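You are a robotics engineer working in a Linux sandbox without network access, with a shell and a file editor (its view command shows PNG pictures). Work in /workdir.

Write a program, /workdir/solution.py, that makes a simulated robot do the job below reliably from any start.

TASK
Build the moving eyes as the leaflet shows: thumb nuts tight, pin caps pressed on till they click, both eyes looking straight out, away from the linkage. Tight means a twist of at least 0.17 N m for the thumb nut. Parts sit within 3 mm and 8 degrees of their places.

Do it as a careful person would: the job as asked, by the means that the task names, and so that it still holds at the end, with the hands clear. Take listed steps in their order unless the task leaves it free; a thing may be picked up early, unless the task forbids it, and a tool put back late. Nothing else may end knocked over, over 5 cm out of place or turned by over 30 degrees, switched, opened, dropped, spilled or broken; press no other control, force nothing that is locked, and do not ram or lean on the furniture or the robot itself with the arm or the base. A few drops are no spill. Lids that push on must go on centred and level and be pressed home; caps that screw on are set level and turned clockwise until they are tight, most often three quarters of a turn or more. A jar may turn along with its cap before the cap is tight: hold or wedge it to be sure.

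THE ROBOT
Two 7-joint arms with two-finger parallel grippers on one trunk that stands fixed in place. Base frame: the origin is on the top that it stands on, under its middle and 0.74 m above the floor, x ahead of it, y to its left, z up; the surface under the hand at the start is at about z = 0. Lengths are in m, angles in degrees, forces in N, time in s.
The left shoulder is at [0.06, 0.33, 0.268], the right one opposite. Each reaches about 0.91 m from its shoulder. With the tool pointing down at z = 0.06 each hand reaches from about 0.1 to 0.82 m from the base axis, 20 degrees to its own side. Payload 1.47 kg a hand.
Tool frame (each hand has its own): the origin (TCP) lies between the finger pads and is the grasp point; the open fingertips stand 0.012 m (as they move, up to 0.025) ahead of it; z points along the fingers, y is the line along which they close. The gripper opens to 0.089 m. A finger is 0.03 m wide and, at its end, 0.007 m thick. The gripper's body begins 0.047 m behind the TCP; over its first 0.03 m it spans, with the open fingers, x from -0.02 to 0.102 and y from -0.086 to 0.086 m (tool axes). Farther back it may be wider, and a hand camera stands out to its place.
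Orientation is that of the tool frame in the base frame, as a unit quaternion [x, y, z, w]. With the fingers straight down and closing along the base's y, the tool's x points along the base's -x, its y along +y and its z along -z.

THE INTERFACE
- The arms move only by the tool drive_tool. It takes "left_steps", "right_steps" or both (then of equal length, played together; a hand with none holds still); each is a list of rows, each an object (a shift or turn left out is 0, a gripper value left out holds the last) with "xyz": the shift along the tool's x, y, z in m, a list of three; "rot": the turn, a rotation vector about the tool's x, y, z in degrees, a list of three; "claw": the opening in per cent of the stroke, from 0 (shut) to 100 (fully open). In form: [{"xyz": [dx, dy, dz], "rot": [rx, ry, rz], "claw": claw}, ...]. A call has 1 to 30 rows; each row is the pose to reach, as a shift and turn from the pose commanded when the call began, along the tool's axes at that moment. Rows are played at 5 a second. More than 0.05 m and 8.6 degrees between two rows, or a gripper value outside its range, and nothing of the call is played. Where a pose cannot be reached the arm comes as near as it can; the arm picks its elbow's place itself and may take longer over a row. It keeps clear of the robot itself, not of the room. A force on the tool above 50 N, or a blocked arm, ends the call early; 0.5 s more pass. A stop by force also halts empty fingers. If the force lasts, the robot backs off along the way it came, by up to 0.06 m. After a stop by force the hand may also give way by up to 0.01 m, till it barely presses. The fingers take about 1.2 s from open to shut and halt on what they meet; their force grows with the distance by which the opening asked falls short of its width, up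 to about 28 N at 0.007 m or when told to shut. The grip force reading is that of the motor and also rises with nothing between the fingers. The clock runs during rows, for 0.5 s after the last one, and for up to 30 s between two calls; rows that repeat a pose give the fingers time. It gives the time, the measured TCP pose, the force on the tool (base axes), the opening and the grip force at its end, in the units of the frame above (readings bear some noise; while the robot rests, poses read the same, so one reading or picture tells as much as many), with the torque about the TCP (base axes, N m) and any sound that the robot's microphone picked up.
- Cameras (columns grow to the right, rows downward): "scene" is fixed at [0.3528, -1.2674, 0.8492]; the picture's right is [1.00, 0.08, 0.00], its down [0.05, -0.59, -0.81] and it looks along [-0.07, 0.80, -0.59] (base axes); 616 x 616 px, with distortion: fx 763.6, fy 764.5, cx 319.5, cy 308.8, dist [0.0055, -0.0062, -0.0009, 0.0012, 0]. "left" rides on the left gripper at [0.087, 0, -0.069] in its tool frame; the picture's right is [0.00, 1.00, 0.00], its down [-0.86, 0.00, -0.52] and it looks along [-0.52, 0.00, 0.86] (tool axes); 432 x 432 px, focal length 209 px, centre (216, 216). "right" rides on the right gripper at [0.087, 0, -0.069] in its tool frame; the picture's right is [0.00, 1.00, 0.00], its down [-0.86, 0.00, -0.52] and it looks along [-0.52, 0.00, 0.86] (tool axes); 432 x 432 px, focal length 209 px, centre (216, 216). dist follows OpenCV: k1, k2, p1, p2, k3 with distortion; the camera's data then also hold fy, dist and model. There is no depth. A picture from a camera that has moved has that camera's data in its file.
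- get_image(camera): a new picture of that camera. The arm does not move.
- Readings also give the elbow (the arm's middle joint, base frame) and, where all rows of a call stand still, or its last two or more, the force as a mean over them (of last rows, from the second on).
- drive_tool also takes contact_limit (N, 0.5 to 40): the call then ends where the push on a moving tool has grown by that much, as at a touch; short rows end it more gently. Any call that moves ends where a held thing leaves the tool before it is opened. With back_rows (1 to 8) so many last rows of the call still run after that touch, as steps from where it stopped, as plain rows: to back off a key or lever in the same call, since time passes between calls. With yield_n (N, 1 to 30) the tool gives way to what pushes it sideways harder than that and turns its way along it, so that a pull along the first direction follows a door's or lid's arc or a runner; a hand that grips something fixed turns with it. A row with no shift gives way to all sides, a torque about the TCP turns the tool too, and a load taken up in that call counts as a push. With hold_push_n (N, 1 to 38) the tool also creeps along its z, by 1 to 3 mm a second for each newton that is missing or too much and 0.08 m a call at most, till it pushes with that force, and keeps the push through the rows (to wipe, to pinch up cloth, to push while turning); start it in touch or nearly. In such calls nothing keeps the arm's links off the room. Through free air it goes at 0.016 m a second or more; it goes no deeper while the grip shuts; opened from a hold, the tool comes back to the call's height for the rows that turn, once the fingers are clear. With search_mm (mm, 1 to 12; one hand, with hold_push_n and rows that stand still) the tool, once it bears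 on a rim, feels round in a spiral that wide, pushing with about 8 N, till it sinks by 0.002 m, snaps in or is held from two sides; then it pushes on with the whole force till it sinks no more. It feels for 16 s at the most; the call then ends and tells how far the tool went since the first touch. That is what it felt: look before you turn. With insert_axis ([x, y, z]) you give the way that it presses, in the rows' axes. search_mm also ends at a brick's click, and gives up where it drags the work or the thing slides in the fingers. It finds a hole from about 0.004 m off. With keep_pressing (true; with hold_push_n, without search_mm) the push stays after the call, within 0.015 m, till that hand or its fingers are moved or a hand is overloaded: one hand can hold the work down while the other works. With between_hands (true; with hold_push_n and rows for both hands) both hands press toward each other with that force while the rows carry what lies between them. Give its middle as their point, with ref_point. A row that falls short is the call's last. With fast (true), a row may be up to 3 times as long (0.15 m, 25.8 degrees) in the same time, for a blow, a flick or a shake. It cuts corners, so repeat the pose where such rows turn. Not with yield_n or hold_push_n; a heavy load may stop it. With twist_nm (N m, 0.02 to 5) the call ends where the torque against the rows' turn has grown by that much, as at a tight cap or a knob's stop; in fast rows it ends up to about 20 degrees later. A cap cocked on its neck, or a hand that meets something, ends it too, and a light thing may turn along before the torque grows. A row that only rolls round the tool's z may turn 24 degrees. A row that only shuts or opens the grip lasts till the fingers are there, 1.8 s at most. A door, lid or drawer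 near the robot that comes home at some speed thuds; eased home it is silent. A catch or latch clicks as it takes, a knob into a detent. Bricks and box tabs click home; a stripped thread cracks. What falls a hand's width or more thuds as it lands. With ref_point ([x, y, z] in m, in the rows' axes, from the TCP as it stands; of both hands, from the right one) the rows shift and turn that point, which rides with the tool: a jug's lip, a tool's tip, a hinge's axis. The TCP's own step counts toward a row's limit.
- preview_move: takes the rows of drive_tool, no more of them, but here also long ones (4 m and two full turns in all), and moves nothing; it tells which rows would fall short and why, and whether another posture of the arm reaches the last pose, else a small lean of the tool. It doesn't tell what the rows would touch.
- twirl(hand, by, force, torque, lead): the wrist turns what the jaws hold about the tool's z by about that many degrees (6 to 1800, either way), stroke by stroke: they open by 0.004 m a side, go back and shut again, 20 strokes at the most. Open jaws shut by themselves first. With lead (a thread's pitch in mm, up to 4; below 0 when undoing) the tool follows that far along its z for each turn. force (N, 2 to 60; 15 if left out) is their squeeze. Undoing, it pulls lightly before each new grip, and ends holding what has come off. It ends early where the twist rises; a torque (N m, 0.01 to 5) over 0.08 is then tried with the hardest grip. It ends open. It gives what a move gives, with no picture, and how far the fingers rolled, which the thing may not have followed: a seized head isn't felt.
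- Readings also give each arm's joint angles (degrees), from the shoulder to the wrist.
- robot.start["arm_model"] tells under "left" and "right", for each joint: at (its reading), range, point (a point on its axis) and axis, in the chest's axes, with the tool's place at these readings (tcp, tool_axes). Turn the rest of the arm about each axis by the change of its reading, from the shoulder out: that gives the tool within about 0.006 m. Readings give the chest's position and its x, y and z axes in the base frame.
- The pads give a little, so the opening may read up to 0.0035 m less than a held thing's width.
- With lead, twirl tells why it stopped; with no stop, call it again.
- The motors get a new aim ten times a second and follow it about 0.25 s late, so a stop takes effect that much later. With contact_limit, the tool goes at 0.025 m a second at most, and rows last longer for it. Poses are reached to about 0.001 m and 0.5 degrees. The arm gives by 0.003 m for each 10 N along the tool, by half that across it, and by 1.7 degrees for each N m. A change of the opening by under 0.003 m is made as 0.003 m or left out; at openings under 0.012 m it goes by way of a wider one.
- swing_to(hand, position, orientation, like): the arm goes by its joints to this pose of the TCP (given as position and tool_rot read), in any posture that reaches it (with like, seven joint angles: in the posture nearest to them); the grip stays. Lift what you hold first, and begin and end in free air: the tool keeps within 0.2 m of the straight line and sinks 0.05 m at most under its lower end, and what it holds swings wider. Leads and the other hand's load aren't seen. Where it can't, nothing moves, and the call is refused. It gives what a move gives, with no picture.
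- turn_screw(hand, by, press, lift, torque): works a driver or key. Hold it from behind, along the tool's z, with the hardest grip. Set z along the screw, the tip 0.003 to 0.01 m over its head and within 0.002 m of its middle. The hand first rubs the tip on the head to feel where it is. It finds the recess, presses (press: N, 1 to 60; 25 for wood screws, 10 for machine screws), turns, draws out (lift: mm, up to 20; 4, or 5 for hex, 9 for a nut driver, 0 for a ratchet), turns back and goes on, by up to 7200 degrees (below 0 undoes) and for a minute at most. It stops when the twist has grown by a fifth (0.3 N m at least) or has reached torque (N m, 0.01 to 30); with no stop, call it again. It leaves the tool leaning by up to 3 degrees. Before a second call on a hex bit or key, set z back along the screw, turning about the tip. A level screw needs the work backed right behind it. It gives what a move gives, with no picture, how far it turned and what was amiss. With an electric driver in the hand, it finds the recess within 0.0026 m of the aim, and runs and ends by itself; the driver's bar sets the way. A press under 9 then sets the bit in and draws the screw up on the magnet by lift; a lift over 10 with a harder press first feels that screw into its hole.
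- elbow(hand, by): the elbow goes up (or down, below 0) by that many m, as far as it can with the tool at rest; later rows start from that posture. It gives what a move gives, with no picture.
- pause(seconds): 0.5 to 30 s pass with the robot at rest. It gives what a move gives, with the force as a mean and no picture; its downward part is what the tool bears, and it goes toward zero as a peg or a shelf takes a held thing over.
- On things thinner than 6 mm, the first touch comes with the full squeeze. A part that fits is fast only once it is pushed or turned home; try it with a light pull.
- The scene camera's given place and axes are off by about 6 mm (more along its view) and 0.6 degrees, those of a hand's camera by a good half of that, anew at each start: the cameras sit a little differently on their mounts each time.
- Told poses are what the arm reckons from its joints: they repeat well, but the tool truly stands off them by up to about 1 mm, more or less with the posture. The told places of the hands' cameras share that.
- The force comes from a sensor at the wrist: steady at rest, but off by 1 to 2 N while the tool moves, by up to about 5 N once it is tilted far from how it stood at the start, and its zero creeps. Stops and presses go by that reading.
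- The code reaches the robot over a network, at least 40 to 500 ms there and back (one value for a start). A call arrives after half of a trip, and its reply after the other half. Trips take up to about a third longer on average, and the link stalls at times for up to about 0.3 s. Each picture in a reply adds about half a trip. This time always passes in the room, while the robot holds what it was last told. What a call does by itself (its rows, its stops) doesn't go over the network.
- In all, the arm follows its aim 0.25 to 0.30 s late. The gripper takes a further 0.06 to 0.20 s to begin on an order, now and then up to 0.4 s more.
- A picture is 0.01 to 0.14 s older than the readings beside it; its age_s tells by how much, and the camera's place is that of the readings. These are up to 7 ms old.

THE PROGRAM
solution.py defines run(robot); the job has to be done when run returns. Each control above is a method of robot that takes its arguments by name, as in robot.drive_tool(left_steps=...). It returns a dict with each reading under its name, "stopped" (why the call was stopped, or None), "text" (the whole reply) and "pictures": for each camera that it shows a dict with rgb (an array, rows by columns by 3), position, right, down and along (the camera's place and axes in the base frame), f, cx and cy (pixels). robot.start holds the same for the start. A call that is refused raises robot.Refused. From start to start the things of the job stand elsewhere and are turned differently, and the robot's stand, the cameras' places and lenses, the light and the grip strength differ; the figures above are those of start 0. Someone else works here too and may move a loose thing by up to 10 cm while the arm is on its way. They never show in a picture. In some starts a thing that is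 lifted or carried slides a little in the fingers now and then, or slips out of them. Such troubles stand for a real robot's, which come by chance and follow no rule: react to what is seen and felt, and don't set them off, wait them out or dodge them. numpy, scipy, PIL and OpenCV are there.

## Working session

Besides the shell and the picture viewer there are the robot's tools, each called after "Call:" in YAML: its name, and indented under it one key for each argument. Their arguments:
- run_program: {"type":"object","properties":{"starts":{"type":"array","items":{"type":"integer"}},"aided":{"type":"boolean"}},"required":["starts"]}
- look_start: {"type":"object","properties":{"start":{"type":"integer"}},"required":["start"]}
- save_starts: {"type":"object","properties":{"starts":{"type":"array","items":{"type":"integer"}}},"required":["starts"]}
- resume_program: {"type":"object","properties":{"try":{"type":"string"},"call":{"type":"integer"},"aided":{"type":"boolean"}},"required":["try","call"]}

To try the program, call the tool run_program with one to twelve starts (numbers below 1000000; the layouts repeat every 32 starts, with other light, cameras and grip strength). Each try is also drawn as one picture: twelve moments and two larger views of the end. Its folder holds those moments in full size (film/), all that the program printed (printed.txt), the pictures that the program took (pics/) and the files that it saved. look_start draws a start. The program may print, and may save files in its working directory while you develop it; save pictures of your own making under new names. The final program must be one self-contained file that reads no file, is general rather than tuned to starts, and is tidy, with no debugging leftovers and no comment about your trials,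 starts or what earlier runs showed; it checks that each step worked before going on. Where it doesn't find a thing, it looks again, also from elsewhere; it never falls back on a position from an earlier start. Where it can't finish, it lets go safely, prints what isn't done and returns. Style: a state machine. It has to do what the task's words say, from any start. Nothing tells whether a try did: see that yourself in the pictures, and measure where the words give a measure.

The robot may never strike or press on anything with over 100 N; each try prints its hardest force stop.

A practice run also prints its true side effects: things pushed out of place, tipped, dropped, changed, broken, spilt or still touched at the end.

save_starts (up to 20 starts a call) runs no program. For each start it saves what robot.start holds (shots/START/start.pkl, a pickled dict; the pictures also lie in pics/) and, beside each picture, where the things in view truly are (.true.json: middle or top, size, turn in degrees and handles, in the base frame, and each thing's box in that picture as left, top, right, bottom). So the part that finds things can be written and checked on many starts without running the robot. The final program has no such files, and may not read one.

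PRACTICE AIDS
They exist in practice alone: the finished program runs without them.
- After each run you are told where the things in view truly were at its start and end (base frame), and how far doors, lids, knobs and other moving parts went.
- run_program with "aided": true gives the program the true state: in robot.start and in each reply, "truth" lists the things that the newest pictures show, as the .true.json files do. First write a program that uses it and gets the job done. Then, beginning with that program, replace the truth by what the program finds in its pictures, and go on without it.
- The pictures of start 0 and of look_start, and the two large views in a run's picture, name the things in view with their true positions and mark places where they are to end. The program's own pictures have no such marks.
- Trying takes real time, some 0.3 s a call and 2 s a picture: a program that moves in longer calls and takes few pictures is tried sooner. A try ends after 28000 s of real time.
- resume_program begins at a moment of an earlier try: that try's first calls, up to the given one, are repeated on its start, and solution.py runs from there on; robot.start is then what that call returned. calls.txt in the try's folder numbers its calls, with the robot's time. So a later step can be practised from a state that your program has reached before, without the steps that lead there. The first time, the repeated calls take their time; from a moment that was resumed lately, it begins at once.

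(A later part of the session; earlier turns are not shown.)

```bash
cd /workdir && cat src/a_base.py src/b_arm.py src/c_shapes.py src/d_models.py
```

```text
"""Builds the eye mechanism of the leaflet with a two-armed robot."""
import contextlib
import dataclasses
import enum
import functools
import itertools
import math

import cv2
import numpy as np
from scipy import ndimage
from scipy.optimize import least_squares
from scipy.spatial import ConvexHull
from scipy.spatial.transform import Rotation

MM = 0.001
HANDS = ("left", "right")
UP = np.array([0.0, 0.0, 1.0])


# ---------------------------------------------------------------- poses (4 x 4 matrices)

def unit(v):
    v = np.asarray(v, float)
    return v / max(np.linalg.norm(v), 1e-12)


def wrap(angle, period=360.0):
    """The angle in degrees, brought within half a period of zero."""
    return (angle + period / 2) % period - period / 2


def rotation(vector):
    """The matrix of a rotation vector in radians."""
    return cv2.Rodrigues(np.asarray(vector, float))[0]


def pose(position=(0, 0, 0), axes=None):
    T = np.eye(4)
    T[:3, 3] = position
    if axes is not None:
        T[:3, :3] = axes
    return T


def flat(x=0.0, y=0.0, z=0.0, yaw=0.0):
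    """An upright pose, turned by yaw degrees."""
    return pose((x, y, z), rotation(UP * math.radians(yaw)))


def turned(x=0.0, y=0.0, z=0.0):
    """A pure turn by a rotation vector in degrees."""
    return pose(axes=rotation(np.radians([x, y, z])))


def inverse(T):
    return pose(-T[:3, :3].T @ T[:3, 3], T[:3, :3].T)


def carry(T, points):
    return np.asarray(points, float) @ T[:3, :3].T + T[:3, 3]


def raised(T, height):
    return flat(z=height) @ T


def yaw_of(T):
    return math.degrees(math.atan2(T[1, 0], T[0, 0]))


def tilt_of(T):
    return math.degrees(math.acos(np.clip(T[2, 2], -1, 1)))


def difference(A, B):
    """Shift (m) and rotation vector (degrees) from A to B, in the axes of A."""
    D = inverse(A) @ B
    return D[:3, 3], Rotation.from_matrix(D[:3, :3]).as_rotvec(degrees=True)


def apart(A, B):
    """Distance (m) and angle (degrees) between two poses."""
    shift, turn = difference(A, B)
    return float(np.linalg.norm(shift)), float(np.linalg.norm(turn))


def nudge(step):
    """The pose of a small step: three shifts, then a rotation vector in radians."""
    return pose(step[:3], rotation(step[3:]))


DOWN = pose(axes=np.diag([-1.0, 1.0, -1.0]))


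def downward(x, y, z, yaw=0.0):
    """A tool pose with the fingers straight down; the hand's camera looks toward yaw."""
    return flat(x, y, z, yaw) @ DOWN


# ---------------------------------------------------------------- arm kinematics

POLE = (np.array([[-0.018, 0, 0.11], [-0.034, 0, 0.15], [-0.05, 0, 0.19], [-0.064, 0, 0.24], [-0.074, 0, 0.29],
                  [-0.08, 0, 0.34], [-0.09, 0, 0.42], [-0.1, 0, 0.5], [-0.11, 0, 0.58]]),
        np.array([0.022, 0.025, 0.028, 0.03, 0.03, 0.03, 0.03, 0.03, 0.03]))


def gap_between(first, second):
    """The least gap between two sets of spheres, each given as (centres, radii)."""
    distances = np.linalg.norm(first[0][:, None] - second[0][None], axis=2)
    return float((distances - first[1][:, None] - second[1][None]).min())


class Kinematics:
    """One arm's joint chain, from the model that the robot tells."""

    def __init__(self, model, chest):
        self.reading = np.array(model["at"], float)
        self.limits = np.array(model["range"], float)
        self.points = carry(chest, model["point"])
        self.axes = np.array([unit(a) for a in model["axis"]]) @ chest[:3, :3].T
        axes = Rotation.from_matrix(np.array(model["tool_axes"]).T).as_matrix()
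        self.tool = chest @ pose(model["tcp"], axes)
        self.shoulder = self.points[0]
        self.sense = float(np.sign(self.axes[0][2]))

    def chain(self, joints):
        """The tool's pose and each joint's point and axis at these angles."""
        T, points, axes = np.eye(4), [], []
        for point, axis, angle in zip(self.points, self.axes, np.radians(joints - self.reading)):
            points.append(T[:3, :3] @ point + T[:3, 3])
            axes.append(T[:3, :3] @ axis)
            R = rotation(axis * angle)
            T = T @ pose(point - R @ point, R)
        return T @ self.tool, np.array(points), np.array(axes)

    def polar(self, point):
        """Distance and bearing (degrees) of a point from the arm's base."""
        dx, dy = np.asarray(point)[:2] - self.shoulder[:2]
        return math.hypot(dx, dy), math.degrees(math.atan2(dy, dx))

    def solve(self, target):
        """Joint angles for a tool pose with the elbow upright; None out of reach."""
        bearing = self.polar(carry(target, (0, 0, -0.25)))[1]
        joints = np.array([bearing * self.sense, 15, 0, 115, 0, 50, 0.0])
        T, _, axes = self.chain(joints)
        joints[6] = math.degrees(math.atan2(np.cross(T[:3, 0], target[:3, 0]) @ axes[6], T[:3, 0] @ target[:3, 0]))
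        joints = self.track(joints, target, free=(0, 1, 3, 4, 5, 6), steps=25)
        if joints is not None:
            joints[6] = wrap(joints[6])
        return joints

    def track(self, joints, target, free=range(7), steps=8):
        """The joint angles that reach a pose by the least motion; None out of reach."""
        joints, free = np.array(joints, float), list(free)
        for _ in range(steps):
            T, points, axes = self.chain(joints)
            turn = cv2.Rodrigues(target[:3, :3] @ T[:3, :3].T)[0][:, 0]
            error = np.r_[target[:3, 3] - T[:3, 3], 0.3 * turn]
            if np.abs(error).max() < MM:
                return joints
            J = np.hstack([np.cross(axes, T[:3, 3] - points), 0.3 * axes])[free].T
            step = np.degrees(J.T @ np.linalg.solve(J @ J.T + 1e-4 * np.eye(6), error))
            joints[free] += step * min(1.0, 25 / np.abs(step).max())
        return None

    def slack(self, joints):
        """Degrees left to a stretched elbow or to a limit of any joint but the last."""
        room = np.minimum(joints - self.limits[:, 0], self.limits[:, 1] - joints)
        return min(room[:6].min(), joints[3] - 24)

    def spheres(self, joints):
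        """The arm as two sets of spheres: base to elbow, and forearm to fingertips."""
        T, p, axes = self.chain(joints)
        foot, shoulder, elbow, wrist = self.shoulder * [1, 1, 0], p[0], p[3], p[4]
        bend = wrist + axes[4] * ((elbow - wrist) @ axes[4])
        inner = [(foot + UP * z, 0.055) for z in (0.02, 0.08, 0.14, 0.2)]
        inner += [(shoulder, 0.065), (shoulder + 0.055 * axes[1], 0.055), (elbow, 0.085)]
        inner += [(shoulder + k * (p[2] - shoulder), 0.06) for k in (0.3, 0.55, 0.8)]
        outer = [(bend + k * (wrist - bend), 0.055) for k in (0.2, 0.4, 0.6, 0.8)] + [(wrist, 0.07)]
        hand = (((0, 0, -0.25), 0.05), ((0, 0, -0.19), 0.047), ((0, 0, -0.13), 0.055), ((0, 0.025, -0.07), 0.04),
                ((0, -0.025, -0.07), 0.04), ((0, 0, -0.02), 0.033), ((0, 0, 0.008), 0.025),
                ((0.094, 0, -0.084), 0.027), ((-0.045, 0, -0.1), 0.028))
        outer += [(carry(T, point), radius) for point, radius in hand]
        return [(np.array([c for c, _ in part]), np.array([r for _, r in part])) for part in (inner, outer)]


# ---------------------------------------------------------------- shapes (sizes in mm)

EDGE_SPACING = 1.37 * MM


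def circle(x, y, radius, sides=24):
    a = np.arange(sides) * 2 * np.pi / sides
    return np.c_[x + radius * np.cos(a), y + radius * np.sin(a)]


def rectangle(x0, x1, y0, y1, corner=0.0):
    if not corner:
        return np.array([[x0, y0], [x1, y0], [x1, y1], [x0, y1]], float)
    c = corner
    return np.array([[x0 + c, y0], [x1 - c, y0], [x1, y0 + c], [x1, y1 - c],
                     [x1 - c, y1], [x0 + c, y1], [x0, y1 - c], [x0, y0 + c]], float)


def level(outline, z):
    return np.c_[outline, np.full(len(outline), float(z))] * MM


def edge(a, b, normal, other, weight=1.0, sharp=True):
    """Samples along an edge between two faces: point, step, both normals, weight, sharpness."""
    count = max(1, math.ceil(np.linalg.norm(b - a) / EDGE_SPACING))
    step = (b - a) / count
    points = a + (np.arange(count)[:, None] + 0.5) * step
    return np.c_[points, np.tile(np.r_[step, normal, other, weight, sharp], (count, 1))]


def mark(ring, normal=UP, weight=1.0):
    """A closed line drawn on a face, as the rim of a hole."""
    return np.vstack([edge(a, b, normal, normal, weight) for a, b in zip(ring, np.roll(ring, -1, 0))])


class Solid:
    """A convex solid: its corners, the planes of its faces, and samples of the edges that a camera can see."""
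    corners = planes = None
    edges = np.zeros((0, 14))

    def wire(self, spacing):
        """Points along the lines where two faces meet."""
        faces = abs(self.corners @ self.planes[:, :3].T - self.planes[:, 3]) < 0.01 * MM
        lines = [(self.corners[i], self.corners[j]) for i, j in itertools.combinations(range(len(faces)), 2)
                 if (faces[i] & faces[j]).sum() > 1]
        inner = [np.linspace(a, b, math.ceil(np.linalg.norm(b - a) / spacing) + 1)[1:-1] for a, b in lines]
        return np.vstack([self.corners, *inner])


class Prism(Solid):
    """A convex upright prism; top, side and foot weigh how well those edges show."""

    def __init__(self, outline, z0, z1, top=1.0, side=1.0, foot=0.6):
        low, high = level(outline, z0), level(outline, z1)
        along = np.roll(low, -1, 0) - low
        normals = np.cross(along, UP) / np.linalg.norm(along, axis=1)[:, None]
        self.corners = np.vstack([low, high])
        self.planes = np.vstack([np.c_[normals, (normals * low).sum(1)], [*UP, z1 * MM], [*-UP, -z0 * MM]])
        edges = []
        for i, normal in enumerate(normals):
            j = (i + 1) % len(low)
            edges += [edge(high[i], high[j], normal, UP, top), edge(low[i], low[j], normal, -UP, foot),
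                      edge(low[j], high[j], normal, normals[j], side, normal @ normals[j] < 0.5)]
        self.edges = np.vstack(edges)


def box(x0, x1, y0, y1, z0, z1, corner=0.0, **weights):
    return Prism(rectangle(x0, x1, y0, y1, corner), z0, z1, **weights)


def cylinder(x, y, radius, z0, z1, **weights):
    return Prism(circle(x, y, radius, 32 if radius > 5 else 12), z0, z1, **weights)


class Hull(Solid):
    """The convex hull of some points; none of its edges are looked for."""

    def __init__(self, points):
        self.corners = np.array(points, float) * MM
        self.planes = np.unique(ConvexHull(self.corners).equations.round(6), axis=0) * [1, 1, 1, -1]


class Ball(Hull):
    """A sphere about the z axis, cut off flat at z = 0."""

    def __init__(self, height, radius):
        super().__init__(np.vstack([level(circle(0, 0, radius * math.cos(a), 14), max(0.0, height + radius * math.sin(a)))
                                    for a in np.radians([-45, -22, 0, 22, 45, 67, 85])]) / MM)
        self.centre, self.radius = UP * height * MM, radius * MM

    def limb(self, eye):
        """Edge samples on the outline as it is seen from the eye."""
        sight = eye - self.centre
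        toward, sine = unit(sight), min(self.radius / np.linalg.norm(sight), 0.99)
        u = unit(np.cross(toward, [0.3, 0.5, 0.1]))
        v = np.cross(toward, u)
        a = np.arange(72)[:, None] * np.pi / 36
        radius = self.radius * math.sqrt(1 - sine ** 2)
        points = self.centre + toward * self.radius * sine + radius * (np.cos(a) * u + np.sin(a) * v)
        steps = radius * np.pi / 36 * (np.cos(a) * v - np.sin(a) * u)
        samples = np.c_[points, steps, np.tile(np.r_[toward, -toward, 1, 1], (72, 1))]
        return samples[points[:, 2] > MM]


class Shape:
    """A rigid thing made of convex solids, with the edges that a camera can see."""

    def __init__(self, solids, marks=()):
        self.solids = solids
        edges = np.vstack([s.edges for s in solids] + list(marks))
        self.edges = edges[edges[:, 12] > 0]
        self.corners = np.vstack([s.corners for s in solids])
        self.spheres = []
        for solid in solids:
            centre = (solid.corners.min(0) + solid.corners.max(0)) / 2
            self.spheres.append((centre, np.linalg.norm(solid.corners - centre, axis=1).max()))

    def samples(self, eye):
        """The edge samples that face the eye (given in the shape's frame)."""
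        return np.vstack([self.edges] + [s.limb(eye) for s in self.solids if isinstance(s, Ball)])

    def facing(self, samples, eye):
        sight = eye - samples[:, :3]
        first, second = (sight * samples[:, 6:9]).sum(1) > 0, (sight * samples[:, 9:12]).sum(1) > 0
        return np.where(samples[:, 13] > 0, first | second, first ^ second)

    def hides(self, eye, points, margin):
        """Which points lie behind or within the solids, grown by the margin."""
        rays = points - eye
        units = rays / np.linalg.norm(rays, axis=1)[:, None]
        hidden = np.zeros(len(points), bool)
        for solid, (centre, radius) in zip(self.solids, self.spheres):
            offset = centre - eye
            near = np.flatnonzero(offset @ offset - (units @ offset) ** 2 < (radius + 2 * abs(margin)) ** 2)
            if len(near):
                room = solid.planes[:, 3] + margin - solid.planes[:, :3] @ eye
                speed = rays[near] @ solid.planes[:, :3].T + 1e-12
                when = room / speed
                enter = np.where(speed < 0, when, 0).max(1)
                leave = np.where(speed > 0, when, 1).min(1)
                hidden[near] |= enter < np.minimum(leave, 1)
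        return hidden

    def distance(self, points):
        """How far each point lies outside the shape (a lower bound; below 0 inside)."""
        return np.min([(points @ s.planes[:, :3].T - s.planes[:, 3]).max(1) for s in self.solids], axis=0)


# ---------------------------------------------------------------- the hand and the foot of the camera pole

POLE_FOOT = (Shape([cylinder(-3, 0, 54, 0, 42), box(-40, 45, -30, 30, 42, 72), box(-110, 70, -25, 25, 72, 96)]), np.eye(4))


def finger_reach(width):
    """How far the fingertips stand ahead of the TCP at an opening."""
    return float(np.interp(width, np.array([0, 15, 28, 40, 60, 75, 89]) * MM,
                           np.array([24.4, 25.2, 25.0, 24.1, 21.2, 17.5, 12.3]) * MM))


def slab(half, outline):
    """The hull of an outline in the tool's y and z, so thick to each side."""
    return Hull([(x, y, z) for x in (-half, half) for y, z in outline])


@functools.lru_cache(maxsize=None)
def finger_shape(width):
    """The fingers and their links in the tool's frame, at an opening in mm."""
    tip, inner, knee = finger_reach(width * MM) / MM, width / 2, (52 + 0.42 * width, -35 - 0.33 * width)
    parts = ((16, rectangle(inner - 0.3, inner + 7.3, tip - 41, tip + 0.5)),
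             (9, rectangle(inner, inner + 14, tip - 42, tip - 10)),
             (14.5, [(inner, tip - 39), (inner + 16, tip - 39), (inner + 16, tip - 50), (30, -52), (8, -52)]),
             (10, [(inner + 15, tip - 41), (inner + 28, tip - 54), (inner + 15, tip - 62)]),
             (8, [(inner + 28, tip - 54), knee, (52, -52 - 0.4 * width), (inner + 15, tip - 62)]))
    return Shape([slab(half, np.array(outline) * (side, 1)) for half, outline in parts for side in (1, -1)])


@functools.lru_cache(maxsize=None)
def hand_points(width):
    """Points all over the edges of the gripper, its camera and the wrist, in the tool's frame."""
    solids = [Prism(rectangle(-24, 24, -51, 51, 9), -75, -46), Prism(rectangle(-29, 29, -52, 52, 10), -90, -75),
              Prism(rectangle(-37, 37, -52, 52, 16), -160, -90), Prism(circle(0, 0, 47, 12), -295, -160),
              box(72, 115, -18, 18, -105, -60), box(30, 90, -7, 7, -135, -90), box(-58, -28, -20, 20, -125, -78)]
    return np.vstack([solid.wire(10 * MM) for solid in solids] + [solid.wire(6 * MM) for solid in finger_shape(width).solids])


# ---------------------------------------------------------------- the kit (sizes in mm)

PLATE_TOP = 9
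PIVOTS = ((-72.5, -56.5), (7.5, -56.5))
STUDS = ((85.5, 8.5), (85.5, 68.5))
CRADLE = (61.5, 38.5)
SHAFT_X, CRANK_THROW, LEVER_HALF = -24, 13, 22.5


def plate_shape():
    top, walls = PLATE_TOP, ((20, 23, 21, 56), (20, 43, 21, 24), (20, 43, 53, 56),
                             (100, 103, 21, 56), (76.5, 103, 21, 24), (76.5, 103, 53, 56))
    return Shape([box(-112.5, 112.5, -86.5, 86.5, 4, top, side=0.3, foot=0.2), box(-95.3, 30.4, -18.45, -6.6, top, 27),
                  box(-104.6, -32.9, 43.8, 79.4, top, 27, top=0.5, side=0.3, foot=0.3),
                  *(box(*wall, top, 16.3, top=0.6, side=0.3, foot=0.3) for wall in walls),
                  *(cylinder(*pivot, 3, top, 43.5, top=0.5, foot=0.3) for pivot in PIVOTS),
                  *(cylinder(*stud, 3, top, 46.5, top=0.5, foot=0.3) for stud in STUDS)])


def pin(x, z0, z1):
    return cylinder(x, 0, 2.45, z0, z1 - 0.7, foot=0.4)


def hole(x, radius, z):
    return mark(level(circle(x, 0, radius, 16), z))


def bar(spacing, width, radius, *extras):
    """A flat bar with a hole at each end."""
    half = (spacing + width) / 2
    return Shape([box(-half, half, -width / 2, width / 2, 0, 8, corner=2), *extras],
                 [hole(side * spacing / 2, radius, 8) for side in (1, -1)])


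def eye_ring(x, radius):
    return mark(np.insert(circle(0, 14.3, radius), 0, x, axis=1) * MM, np.array([1.0, 0, 0]), 1.5)


@dataclasses.dataclass(eq=False)
class Kind:
    """A kind of part, upright in a frame at the middle of its foot."""
    name: str
    count: int
    shape: Shape
    paint: tuple            # its two tints, and its least and most lightness, against the table's
    width: float            # between the fingers
    tips: float             # height of the fingertips over its foot
    entry: float            # how far it goes down over its pins or into its seat
    like: tuple = (0,)      # turns after which it is the same
    round: bool = False     # it can be gripped from any side
    holds: tuple = (0,)     # where along x it can be gripped
    proud: float = 0.0      # how far over its place it stops until it is screwed or pressed home

    @property
    def height(self):
        return self.shape.corners[:, 2].max()

    @property
    def radius(self):
        return np.linalg.norm(self.shape.corners[:, :2], axis=1).max()


ANY_TURN = tuple(range(0, 360, 15))
PLATE = plate_shape()
MOTOR = Kind("gear motor", 1, Shape([
    box(-38, 8, -13.8, 13.8, 0, 22), box(8, 38, -13.3, 13.3, 0, 21, corner=2, top=0.5, side=0.5),
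    cylinder(SHAFT_X, 0, 8.7, 22, 24, top=0.3, side=0, foot=0.1),
    box(SHAFT_X - 3.8, SHAFT_X + 3.8, -2.7, 2.7, 24, 32.5, foot=0.3)]), (0.07, 0.26, -0.5, 0.8), 28, 9.5, 8, holds=(-4,))
STRAP = Kind("motor strap", 1, bar(60, 18, 3.7), (0, -0.01, -0.3, 1.5), 18, 1.8, 16, like=(0, 180))
NUT = Kind("thumb nut", 2, Shape([cylinder(0, 0, 12.45, 4.8, 13.2), cylinder(0, 0, 6, 0, 4.8, top=0, side=0, foot=0)],
                                 [hole(0, 3, 13.2)]), (0.11, 0.4, -0.9, 1.2), 24.8, 4.5, 8, like=ANY_TURN, round=True, proud=4.3)
SPACER = Kind("spacer", 2, Shape([cylinder(0, 0, 9, 0, 18)], [hole(0, 3.9, 18)]), (0.01, 0.04, -0.1, 0.9), 18, 5, 35, like=ANY_TURN, round=True)
LEVER = Kind("eye lever", 2, Shape([box(-31.5, 31.5, -9, 9, 0, 10, corner=2.5), box(-29.5, -15.5, -7, 7, 10, 19),
                                    pin(LEVER_HALF, 10, 26)]), (-0.14, -0.28, -0.6, 0.4), 18, 1.8, 17, holds=(-8,))
CRANK = Kind("crank wheel", 1, Shape([cylinder(0, 0, 19, 0, 11.8), pin(CRANK_THROW, 11.8, 28)]), (0.32, 0.4, -0.5, 0.5), 38, 1.8, 9, round=True)
TIE = Kind("tie bar", 1, bar(80, 16, 3.2, pin(0, 8, 24)), (0.38, 0.24, -0.6, 0.4), 16, 1.8, 16, like=(0, 180))
LINK = Kind("link", 1, bar(79.2, 14, 3.1), (-0.27, 0.08, -0.5, 0.4), 14, 1.8, 16, like=(0, 180), holds=(20, -20))
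CAP = Kind("pin cap", 4, Shape([cylinder(0, 0, 6.95, 0, 11, top=0.5), cylinder(0, 0, 5.1, 11, 13, side=0, foot=0)]),
           (0, 0, -1.5, -0.15), 14, 6, 8, like=ANY_TURN, round=True, proud=1.8)
EYE = Kind("eyeball", 2, Shape([Ball(14.3, 20)], [eye_ring(17.1, 10.9), eye_ring(19.8, 4.65)]), (0.01, 0.05, 0.05, 0.9), 40, 6, 9, round=True)
KINDS = (MOTOR, STRAP, NUT, SPACER, LEVER, CRANK, TIE, LINK, CAP, EYE)


@dataclasses.dataclass(eq=False)
class Step:
    """A part's place: on one point, or across two, each given as (what bears it, x, y) in that thing's frame."""
    name: str
    kind: Kind
    z: float
    points: list
    turn: float = 0.0       # against what bears it


STEPS = (
    Step("motor", MOTOR, 9, [("plate", *CRADLE)]),
    Step("strap", STRAP, 31, [("plate", *stud) for stud in STUDS]),
    Step("first nut", NUT, 39, [("plate", *STUDS[0])]),
    Step("second nut", NUT, 39, [("plate", *STUDS[1])]),
    Step("first spacer", SPACER, 9, [("plate", *PIVOTS[0])]),
    Step("second spacer", SPACER, 9, [("plate", *PIVOTS[1])]),
    Step("first lever", LEVER, 27, [("plate", PIVOTS[0][0], PIVOTS[0][1] + LEVER_HALF)], 90),
    Step("second lever", LEVER, 27, [("plate", PIVOTS[1][0], PIVOTS[1][1] + LEVER_HALF)], 90),
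    Step("crank", CRANK, 33, [("motor", SHAFT_X, 0)], -90),
    Step("tie bar", TIE, 37, [("first lever", LEVER_HALF, 0), ("second lever", LEVER_HALF, 0)]),
    Step("link", LINK, 45, [("tie bar", 0, 0), ("crank", CRANK_THROW, 0)]),
    Step("first lever's cap", CAP, 45.3, [("first lever", LEVER_HALF, 0)]),
    Step("second lever's cap", CAP, 45.3, [("second lever", LEVER_HALF, 0)]),
    Step("tie bar's cap", CAP, 53.3, [("tie bar", 0, 0)]),
    Step("crank's cap", CAP, 53.3, [("crank", CRANK_THROW, 0)]),
    Step("first eye", EYE, 37, [("first lever", -LEVER_HALF, 0)], 180),
    Step("second eye", EYE, 37, [("second lever", -LEVER_HALF, 0)], 180),
)
```

```bash
cd /workdir && cat src/e_vision.py src/f_room.py src/g_rig.py
```

```text
# ---------------------------------------------------------------- pictures and edge fitting

GRIPPER_ROW = 352
EDGE_CONTRAST = 0.035


def grown(mask, pixels):
    disc = cv2.getStructuringElement(cv2.MORPH_ELLIPSE, (2 * pixels + 1,) * 2)
    return cv2.dilate(mask.astype(np.uint8), disc) > 0


class View:
    """A picture from a hand camera, with the camera's pose and what the fingers hide."""

    def __init__(self, picture, hand, tool, mount, width, robot):
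        self.rgb = picture["rgb"]
        self.f, self.centre = picture["f"], np.array([picture["cx"], picture["cy"]]) - 0.5
        self.hand, self.tool, self.mount, self.width, self.robot = hand, tool, mount, width, robot
        red, green, blue = np.log(self.rgb.astype(np.float32) + 20).transpose(2, 0, 1)
        light = cv2.GaussianBlur((red + green + blue) / 3, (0, 0), 0.6)
        tints = cv2.GaussianBlur(np.dstack([0.6 * (red - green), 0.6 * ((red + green) / 2 - blue)]), (0, 0), 0.8)
        self.colour = np.dstack([light, tints])

    @property
    def camera(self):
        return self.tool @ self.mount

    @property
    def eye(self):
        return self.camera[:3, 3]

    def pixels(self, local):
        """Pixels of points in the camera's frame."""
        return self.centre + self.f * local[..., :2] / np.maximum(local[..., 2:], 1e-3)

    def project(self, points):
        return self.pixels(carry(inverse(self.camera), points))

    def rays(self, pixels):
        xy = (np.asarray(pixels, float) - self.centre) / self.f
        return np.concatenate([xy, np.ones_like(xy[..., :1])], -1) @ self.camera[:3, :3].T

    def on_level(self, pixels, z):
        rays = self.rays(pixels)
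        return self.eye + rays * ((z - self.eye[2]) / np.minimum(rays[..., 2:], -1e-3))

    def inside(self, pixels, border=3):
        u, v = pixels[..., 0], pixels[..., 1]
        return (u > border) & (v > border) & (u < self.rgb.shape[1] - 1 - border) & (v < GRIPPER_ROW)

    def sample(self, image, pixels):
        pixels = np.asarray(pixels, np.float32)
        rows = pixels.reshape(-1, pixels.shape[-2], 2)
        values = cv2.remap(image, rows, None, cv2.INTER_LINEAR, borderMode=cv2.BORDER_REPLICATE)
        return values.reshape(pixels.shape[:-1] + image.shape[2:])

    def slopes(self):
        """Per pixel, the colour gradient's square: along columns less along rows, mixed term, and sum."""
        dx = cv2.Sobel(self.colour, cv2.CV_32F, 1, 0, scale=1 / 8)
        dy = cv2.Sobel(self.colour, cv2.CV_32F, 0, 1, scale=1 / 8)
        return np.dstack([(dx * dx - dy * dy).sum(2), 2 * (dx * dy).sum(2), (dx * dx + dy * dy).sum(2)])

    def grain(self):
        """Per pixel, the edge's direction as cosine and sine of twice its angle, scaled by its clearness."""
        slopes = cv2.GaussianBlur(self.slopes, (0, 0), 0.8)
        return slopes[..., :2] / (slopes[..., 2:] + EDGE_CONTRAST ** 2)

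    def cover(self, shape, T, grow=0):
        """A mask of the pixels that a shape covers, grown by so many pixels."""
        mask = np.zeros(self.rgb.shape[:2], np.uint8)
        for solid in shape.solids:
            local = carry(inverse(self.camera) @ T, solid.corners)
            if local[:, 2].min() < 0.01:
                front, back = local[local[:, 2] > 0.01], local[local[:, 2] <= 0.01]
                cuts = [a + (b - a) * (a[2] - 0.01) / (a[2] - b[2]) for a in front for b in back]
                local = np.vstack([front, *cuts])
            if len(local):
                cv2.fillConvexPoly(mask, cv2.convexHull(np.round(self.pixels(local) * 4).astype(np.int32)), 1, shift=2)
        return grown(mask, grow)

    def blocked(self):
        """A mask of the pixels that the robot itself may cover."""
        rows, columns = np.mgrid[:self.rgb.shape[0]:2, :self.rgb.shape[1]:2]
        rays = self.rays(np.dstack([columns, rows]))
        rays /= np.linalg.norm(rays, axis=2, keepdims=True)
        offsets = self.robot[0] - self.eye
        along = rays @ offsets.T
        hit = ((along > 0) & ((offsets ** 2).sum(1) - along ** 2 < (self.robot[1] + 4 * MM) ** 2)).any(2)
        mask = cv2.resize((hit | (rows >= GRIPPER_ROW)).astype(np.uint8), self.rgb.shape[1::-1], interpolation=cv2.INTER_NEAREST)
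        return (mask > 0) | self.cover(finger_shape(round(self.width / MM)), self.tool, 3) | self.cover(*POLE_FOOT, 2)

    def unhidden(self, points, others=()):
        """Which points are in the picture and not behind the fingers or the other (shape, pose)s."""
        seen = self.inside(self.project(points))
        for shape, T in [(finger_shape(round(self.width / MM)), self.tool), *others]:
            back = inverse(T)
            if seen.any():
                seen[seen] = ~shape.hides(carry(back, self.eye), carry(back, points[seen]), 0.3 * MM)
        return seen


def visible_edges(view, shape, T, others=()):
    """The edge samples of a shape at pose T that show in a view."""
    eye = carry(inverse(T), view.eye)
    samples = shape.samples(eye)
    samples = samples[shape.facing(samples, eye)]
    samples = samples[view.unhidden(carry(T, samples[:, :3]), others)]
    return samples[~shape.hides(eye, samples[:, :3], -0.12 * MM)]


def edge_geometry(view, samples, T):
    """Camera-frame points, pixels, unit normals in the picture and weights of edge samples."""
    to_camera = inverse(view.camera) @ T
    local = carry(to_camera, samples[:, :3])
    pixels = view.pixels(local)
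    along = view.pixels(local + samples[:, 3:6] @ to_camera[:3, :3].T) - pixels
    length = np.linalg.norm(along, axis=1) + 1e-9
    normals = np.c_[-along[:, 1], along[:, 0]] / length[:, None]
    return local, pixels, normals, samples[:, 12] * np.minimum(length / 3, 1.0)


def edge_profiles(view, samples, T, reach):
    """Looks across each edge, so many pixels far, for the picture's edges.

    Returns per sample a row of offsets in pixels, how clearly an edge shows at each (0 to 1),
    the offset's rates by a step of the shape and by a step of the camera, and a weight.
    """
    local, pixels, normals, weights = edge_geometry(view, samples, T)
    offsets = np.arange(-reach - 1.0, reach + 1.01, 0.5)
    across = pixels[:, None] + offsets[:, None] * normals[:, None]
    aside = np.c_[normals[:, 1], -normals[:, 0]][:, None]
    profile = sum(view.sample(view.colour, across + k * aside) for k in (-1, 0, 1)) / 3
    slope = np.linalg.norm(profile[:, 2:] - profile[:, :-2], axis=2)
    before, here, after = slope[:, :-2], slope[:, 1:-1], slope[:, 2:]
    clear = here ** 2 / (here ** 2 + EDGE_CONTRAST ** 2) * ((here >= before) & (here > after))
    found = offsets[2:-2] + np.clip(0.25 * (before - after) / np.minimum(before - 2 * here + after, -1e-9), -0.25, 0.25)
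    rate = np.c_[normals, -(normals * local[:, :2]).sum(1) / local[:, 2]] * (view.f / local[:, 2:])
    own = rate @ (inverse(view.camera) @ T)[:3, :3]
    return found, clear, np.c_[own, np.cross(samples[:, :3], own)], -np.c_[rate, np.cross(local, rate)], weights


def match_edges(view, samples, T, reach):
    """As edge_profiles, with only the likeliest edge for each sample."""
    found, clear, *rest = edge_profiles(view, samples, T, reach)
    pick = np.arange(len(found)), (clear * np.exp(-(found / (reach + 0.5)) ** 2)).argmax(1)
    return found[pick], clear[pick], *rest


def robust(offsets, reach):
    return 1 / (1 + (offsets / max(0.45, 0.3 * reach)) ** 2) ** 2


def spread(x, y, z, roll, pitch, yaw):
    """Standard deviations of a pose, from mm and degrees."""
    return np.r_[np.array([x, y, z]) * MM, np.radians([roll, pitch, yaw])]


def step_between(A, B):
    shift, turn = difference(A, B)
    return np.r_[shift, np.radians(turn)]


def best_shift(views, samples, T, sigma, prior):
    """The small level shift at which the most edges coincide with the picture's; it tells close, parallel edges apart."""
    ticks = np.linspace(-2.5, 2.5, 15) * min(np.linalg.norm(view.eye - T[:3, 3]) / view.f for view in views)
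    shifts = np.array(list(itertools.product(ticks, ticks)))
    scores = -0.5 * (((shifts + step_between(prior, T)[:2]) / sigma[:2]) ** 2).sum(1)
    bins = np.arange(-4, 4.1, 0.25)
    for view, seen in zip(views, samples):
        if len(seen):
            found, clear, J, _, weights = edge_profiles(view, seen[::1 + len(seen) // 500], T, 4)
            table = (clear[..., None] * np.exp(-((found[..., None] - bins) / 0.7) ** 2)).max(1)
            index = np.clip(np.round((shifts @ J[:, :2].T - bins[0]) / 0.25), 0, len(bins) - 1).astype(int)
            scores += table[np.arange(len(table)), index] @ weights
    return flat(*shifts[scores.argmax()])


def fit(views, shape, guess, sigma, others=(), prior=None):
    """Refines a pose by the edges in the views; returns it and the share of edges found."""
    T, prior, support = guess, guess if prior is None else prior, 0.0
    for count, reach in enumerate((4, 3, 2, 1.5, 1.5, 1.5)):
        if count in (0, 3):
            samples = [visible_edges(view, shape, T, others) for view in views]
        if count == 3:
            T = T @ best_shift(views, samples, T, sigma, prior)
        normal = np.diag(1 / sigma ** 2)
        pull = -normal @ step_between(prior, T)
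        found = total = 0.0
        for view, seen in zip(views, samples):
            if len(seen):
                offsets, clear, J, _, weights = match_edges(view, seen, T, reach)
                w = weights * clear * robust(offsets, reach)
                normal += (J.T * w) @ J
                pull += (J.T * w) @ offsets
                found += (weights * clear * np.exp(-(offsets / 1.2) ** 2)).sum()
                total += weights.sum()
        T = T @ nudge(np.linalg.solve(normal, pull))
        support = found / (total + 1.0)
    return T, support


def sweep(views, shape, T, span, step, turns=(0,), others=()):
    """Tries a pose at level shifts within a span and at some turns; returns the best and its score."""
    ticks = np.arange(-round(span / step), round(span / step) + 1) * step
    shifts = np.array([(x, y, 0) for x in ticks for y in ticks])
    best = T, -1.0
    for turn in turns:
        posed = flat(*T[:3, 3], turn) @ pose(axes=T[:3, :3])
        scores, total = np.zeros(len(shifts)), 3.0
        for view in views:
            samples = visible_edges(view, shape, posed, others)
            samples = samples[::1 + len(samples) // 400]
            if len(samples):
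                local, _, (nx, ny), weights = (part.T if k == 2 else part for k, part in enumerate(edge_geometry(view, samples, posed)))
                grain = view.sample(view.grain, view.pixels(local + (shifts @ view.camera[:3, :3])[:, None]))
                scores += grain[..., 0] @ (weights * (nx * nx - ny * ny)) + grain[..., 1] @ (weights * 2 * nx * ny)
                total += weights.sum()
        if scores.max() / total > best[1]:
            best = pose(shifts[scores.argmax()]) @ posed, scores.max() / total
    return best


# ---------------------------------------------------------------- the room

BOARD_LEAN = 61.0


def corner_points(views):
    """Points in space at the corners of the first view's picture, by matching in the others."""
    first = views[0]
    grey = first.colour[..., 0]
    rows, columns = np.mgrid[:grey.shape[0], :grey.shape[1]]
    far = first.eye + 0.4 * first.rays(np.dstack([columns, rows])[::4, ::4].reshape(-1, 2))
    free = first.unhidden(far).reshape(grey[::4, ::4].shape).astype(np.uint8)
    free = cv2.erode(cv2.resize(free, grey.shape[::-1], interpolation=cv2.INTER_NEAREST), np.ones((13, 13), np.uint8))
    corners = cv2.goodFeaturesToTrack(grey, 500, 0.003, 5, mask=free, blockSize=5)
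    if corners is None:
        return np.zeros((0, 3))
    corners = corners[:, 0]
    patches = corners[:, None] + np.mgrid[-4:5, -4:5].reshape(2, -1).T

    def normalised(values):
        values = values - values.mean(-1, keepdims=True)
        return values / np.sqrt((values ** 2).sum(-1, keepdims=True) + 0.01)

    wanted, rays = normalised(first.sample(grey, patches)), first.rays(patches)
    depths = 1 / np.linspace(1 / 0.75, 1 / 0.11, 200)
    likeness = np.array([np.min([(wanted * normalised(view.sample(view.colour[..., 0].copy(),
                                                                   view.project(first.eye + depth * rays)))).sum(1)
                                 for view in views[1:]], axis=0) for depth in depths])
    best = likeness.argmax(0)
    rival = np.where(np.abs(np.arange(len(depths))[:, None] - best) > 12, likeness, -1).max(0)
    good = (likeness.max(0) > 0.85) & (likeness.max(0) > rival + 0.1)
    points = first.eye + depths[best, None] * first.rays(corners)
    return points[good & (points[:, 2] > 0.025) & (points[:, 2] < 0.27)]


def leaning_plane(points, yaws, tolerance):
    """The floor frame of the plane that the leaflets lean in (y points behind them), and how many points lie in it."""
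    best = None, 0
    for yaw in yaws if len(points) else ():
        behind = carry(flat(yaw=yaw), (0, 1, 0))
        feet = np.sort(points @ behind - points[:, 2] / math.tan(math.radians(BOARD_LEAN)))
        counts = np.searchsorted(feet, feet + 2 * tolerance) - np.arange(len(feet))
        first, count = counts.argmax(), counts.max()
        if count > best[1]:
            best = flat(*(behind * feet[first:first + count].mean()), yaw=yaw), count
    return best


BOARD_HEIGHT = 305
WALL_BEHIND = 185


def board_shape(start, end):
    """A leaflet from start to end (mm) along its foot, with its stand, in the floor frame."""
    run, rise = BOARD_HEIGHT * math.cos(math.radians(BOARD_LEAN)), BOARD_HEIGHT * math.sin(math.radians(BOARD_LEAN))
    return Shape([Hull([(x, y, z) for x in (start, end) for y, z in ((-2, 0), (run, rise + 2), (run + 3, rise), (run + 3, 0))])])


def wall_shape():
    return Shape([Hull(list(itertools.product((-2000, 2000), (WALL_BEHIND, 1000), (0, 2000))))])


# ---------------------------------------------------------------- the robot

STROKE = 0.089
NOMINAL_MOUNT = pose((0.0867, 0, -0.0694), np.array([[0, 1, 0], unit([-0.856, 0, -0.517]), unit([-0.517, 0, 0.856])]).T)


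class Trouble(Exception):
    """A step did not go as planned; the job takes stock and tries again."""


class NoWay(Trouble):
    """A hand cannot be brought to a pose."""


def other(hand):
    return HANDS[1 - HANDS.index(hand)]


def between(A, B, step=0.04, turn=8.0):
    """Evenly spaced poses from after A to B."""
    shift, vector = difference(A, B)
    count = max(1, math.ceil(np.linalg.norm(shift) / step), math.ceil(np.linalg.norm(vector) / turn))
    return [A @ nudge(np.r_[shift, np.radians(vector)] * k / count) for k in range(1, count + 1)]


class Rig:
    """The robot's controls, in terms of poses in the base frame."""

    def __init__(self, robot):
        self.robot, self.state = robot, robot.start
        chest = pose(robot.start["chest position"], np.array(robot.start["chest axes"]).T)
        self.arms = {hand: Kinematics(robot.start["arm_model"][hand], chest) for hand in HANDS}
        self.mounts = {hand: NOMINAL_MOUNT for hand in HANDS}

    def tool(self, hand):
        return pose(self.state[hand + "_position"], Rotation.from_quat(self.state[hand + "_tool_rot"]).as_matrix())

    def joints(self, hand):
        return np.array(self.state[hand + "_joint angles"], float)

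    def width(self, hand):
        return self.state[hand + "_grip_width"]

    def force(self, hand):
        return np.array(self.state[hand + "_ft_force"], float)

    def call(self, control, **arguments):
        try:
            self.state = getattr(self.robot, control)(**arguments)
        except self.robot.Refused as refusal:
            raise Trouble(f"{control} was refused: {refusal}") from refusal
        return self.state

    def rows(self, hand, poses):
        """Rows for drive_tool, with turns that run on evenly past half a round."""
        tool, rows, last = self.tool(hand), [], np.zeros(3)
        for T in poses:
            shift, turn = difference(tool, T)
            last = min(turn, turn - 360 * unit(turn), key=lambda vector: np.linalg.norm(vector - last))
            rows.append({"xyz": shift.tolist(), "rot": last.tolist()})
        return rows

    def drive(self, hand, rows, **options):
        return self.call("drive_tool", **{hand + "_steps": rows}, **options)

    def follow(self, hand, poses, rest=2):
        """Moves through free air along closely spaced poses and comes to rest at the last."""
        for first in range(0, len(poses), 19):
            part = poses[first:first + 19]
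            path = between(self.tool(hand), part[0], 0.048, 8.4) + part[1:]
            rows = self.rows(hand, path + part[-1:] * (rest if first + 19 >= len(poses) else 0))
            reply = self.drive(hand, rows[:30])
            distance, angle = apart(self.tool(hand), part[-1])
            if reply["stopped"] or distance > 0.012 or angle > 4:
                raise Trouble(f"the {hand} hand did not get there: {reply['stopped'] or 'out of reach'}")

    def line(self, hand, T, step=0.04, rest=2):
        self.follow(hand, between(self.tool(hand), T, step), rest)

    def in_reach(self, hand, poses):
        """Asks the robot whether it could move along these poses from where it stands."""
        keep = np.unique(np.linspace(0, len(poses) - 1, 30).round().astype(int))
        try:
            reply = self.robot.preview_move(**{hand + "_steps": self.rows(hand, [poses[k] for k in keep])})
        except self.robot.Refused:
            return False
        return "fall short" not in reply["text"]

    def grip(self, hand, width):
        return self.drive(hand, [{"claw": float(np.clip(100 * width / STROKE, 0, 100))}])

    def view_of(self, hand, picture):
        axes = Rotation.from_matrix(np.array([picture[name] for name in ("right", "down", "along")]).T).as_matrix()
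        tool = pose(self.tool(hand)[:3, 3], axes @ NOMINAL_MOUNT[:3, :3].T)
        return View(picture, hand, tool, self.mounts[hand], self.width(hand), self.spheres(without=hand))

    def look(self, hand):
        return self.view_of(hand, self.robot.get_image(camera=hand)["pictures"][hand])

    def spheres(self, without):
        """The whole robot as spheres, but for the forearm and gripper of one hand."""
        parts = [POLE, *self.arms[other(without)].spheres(self.joints(other(without))),
                 self.arms[without].spheres(self.joints(without))[0]]
        return tuple(np.concatenate(column) for column in zip(*parts))
```

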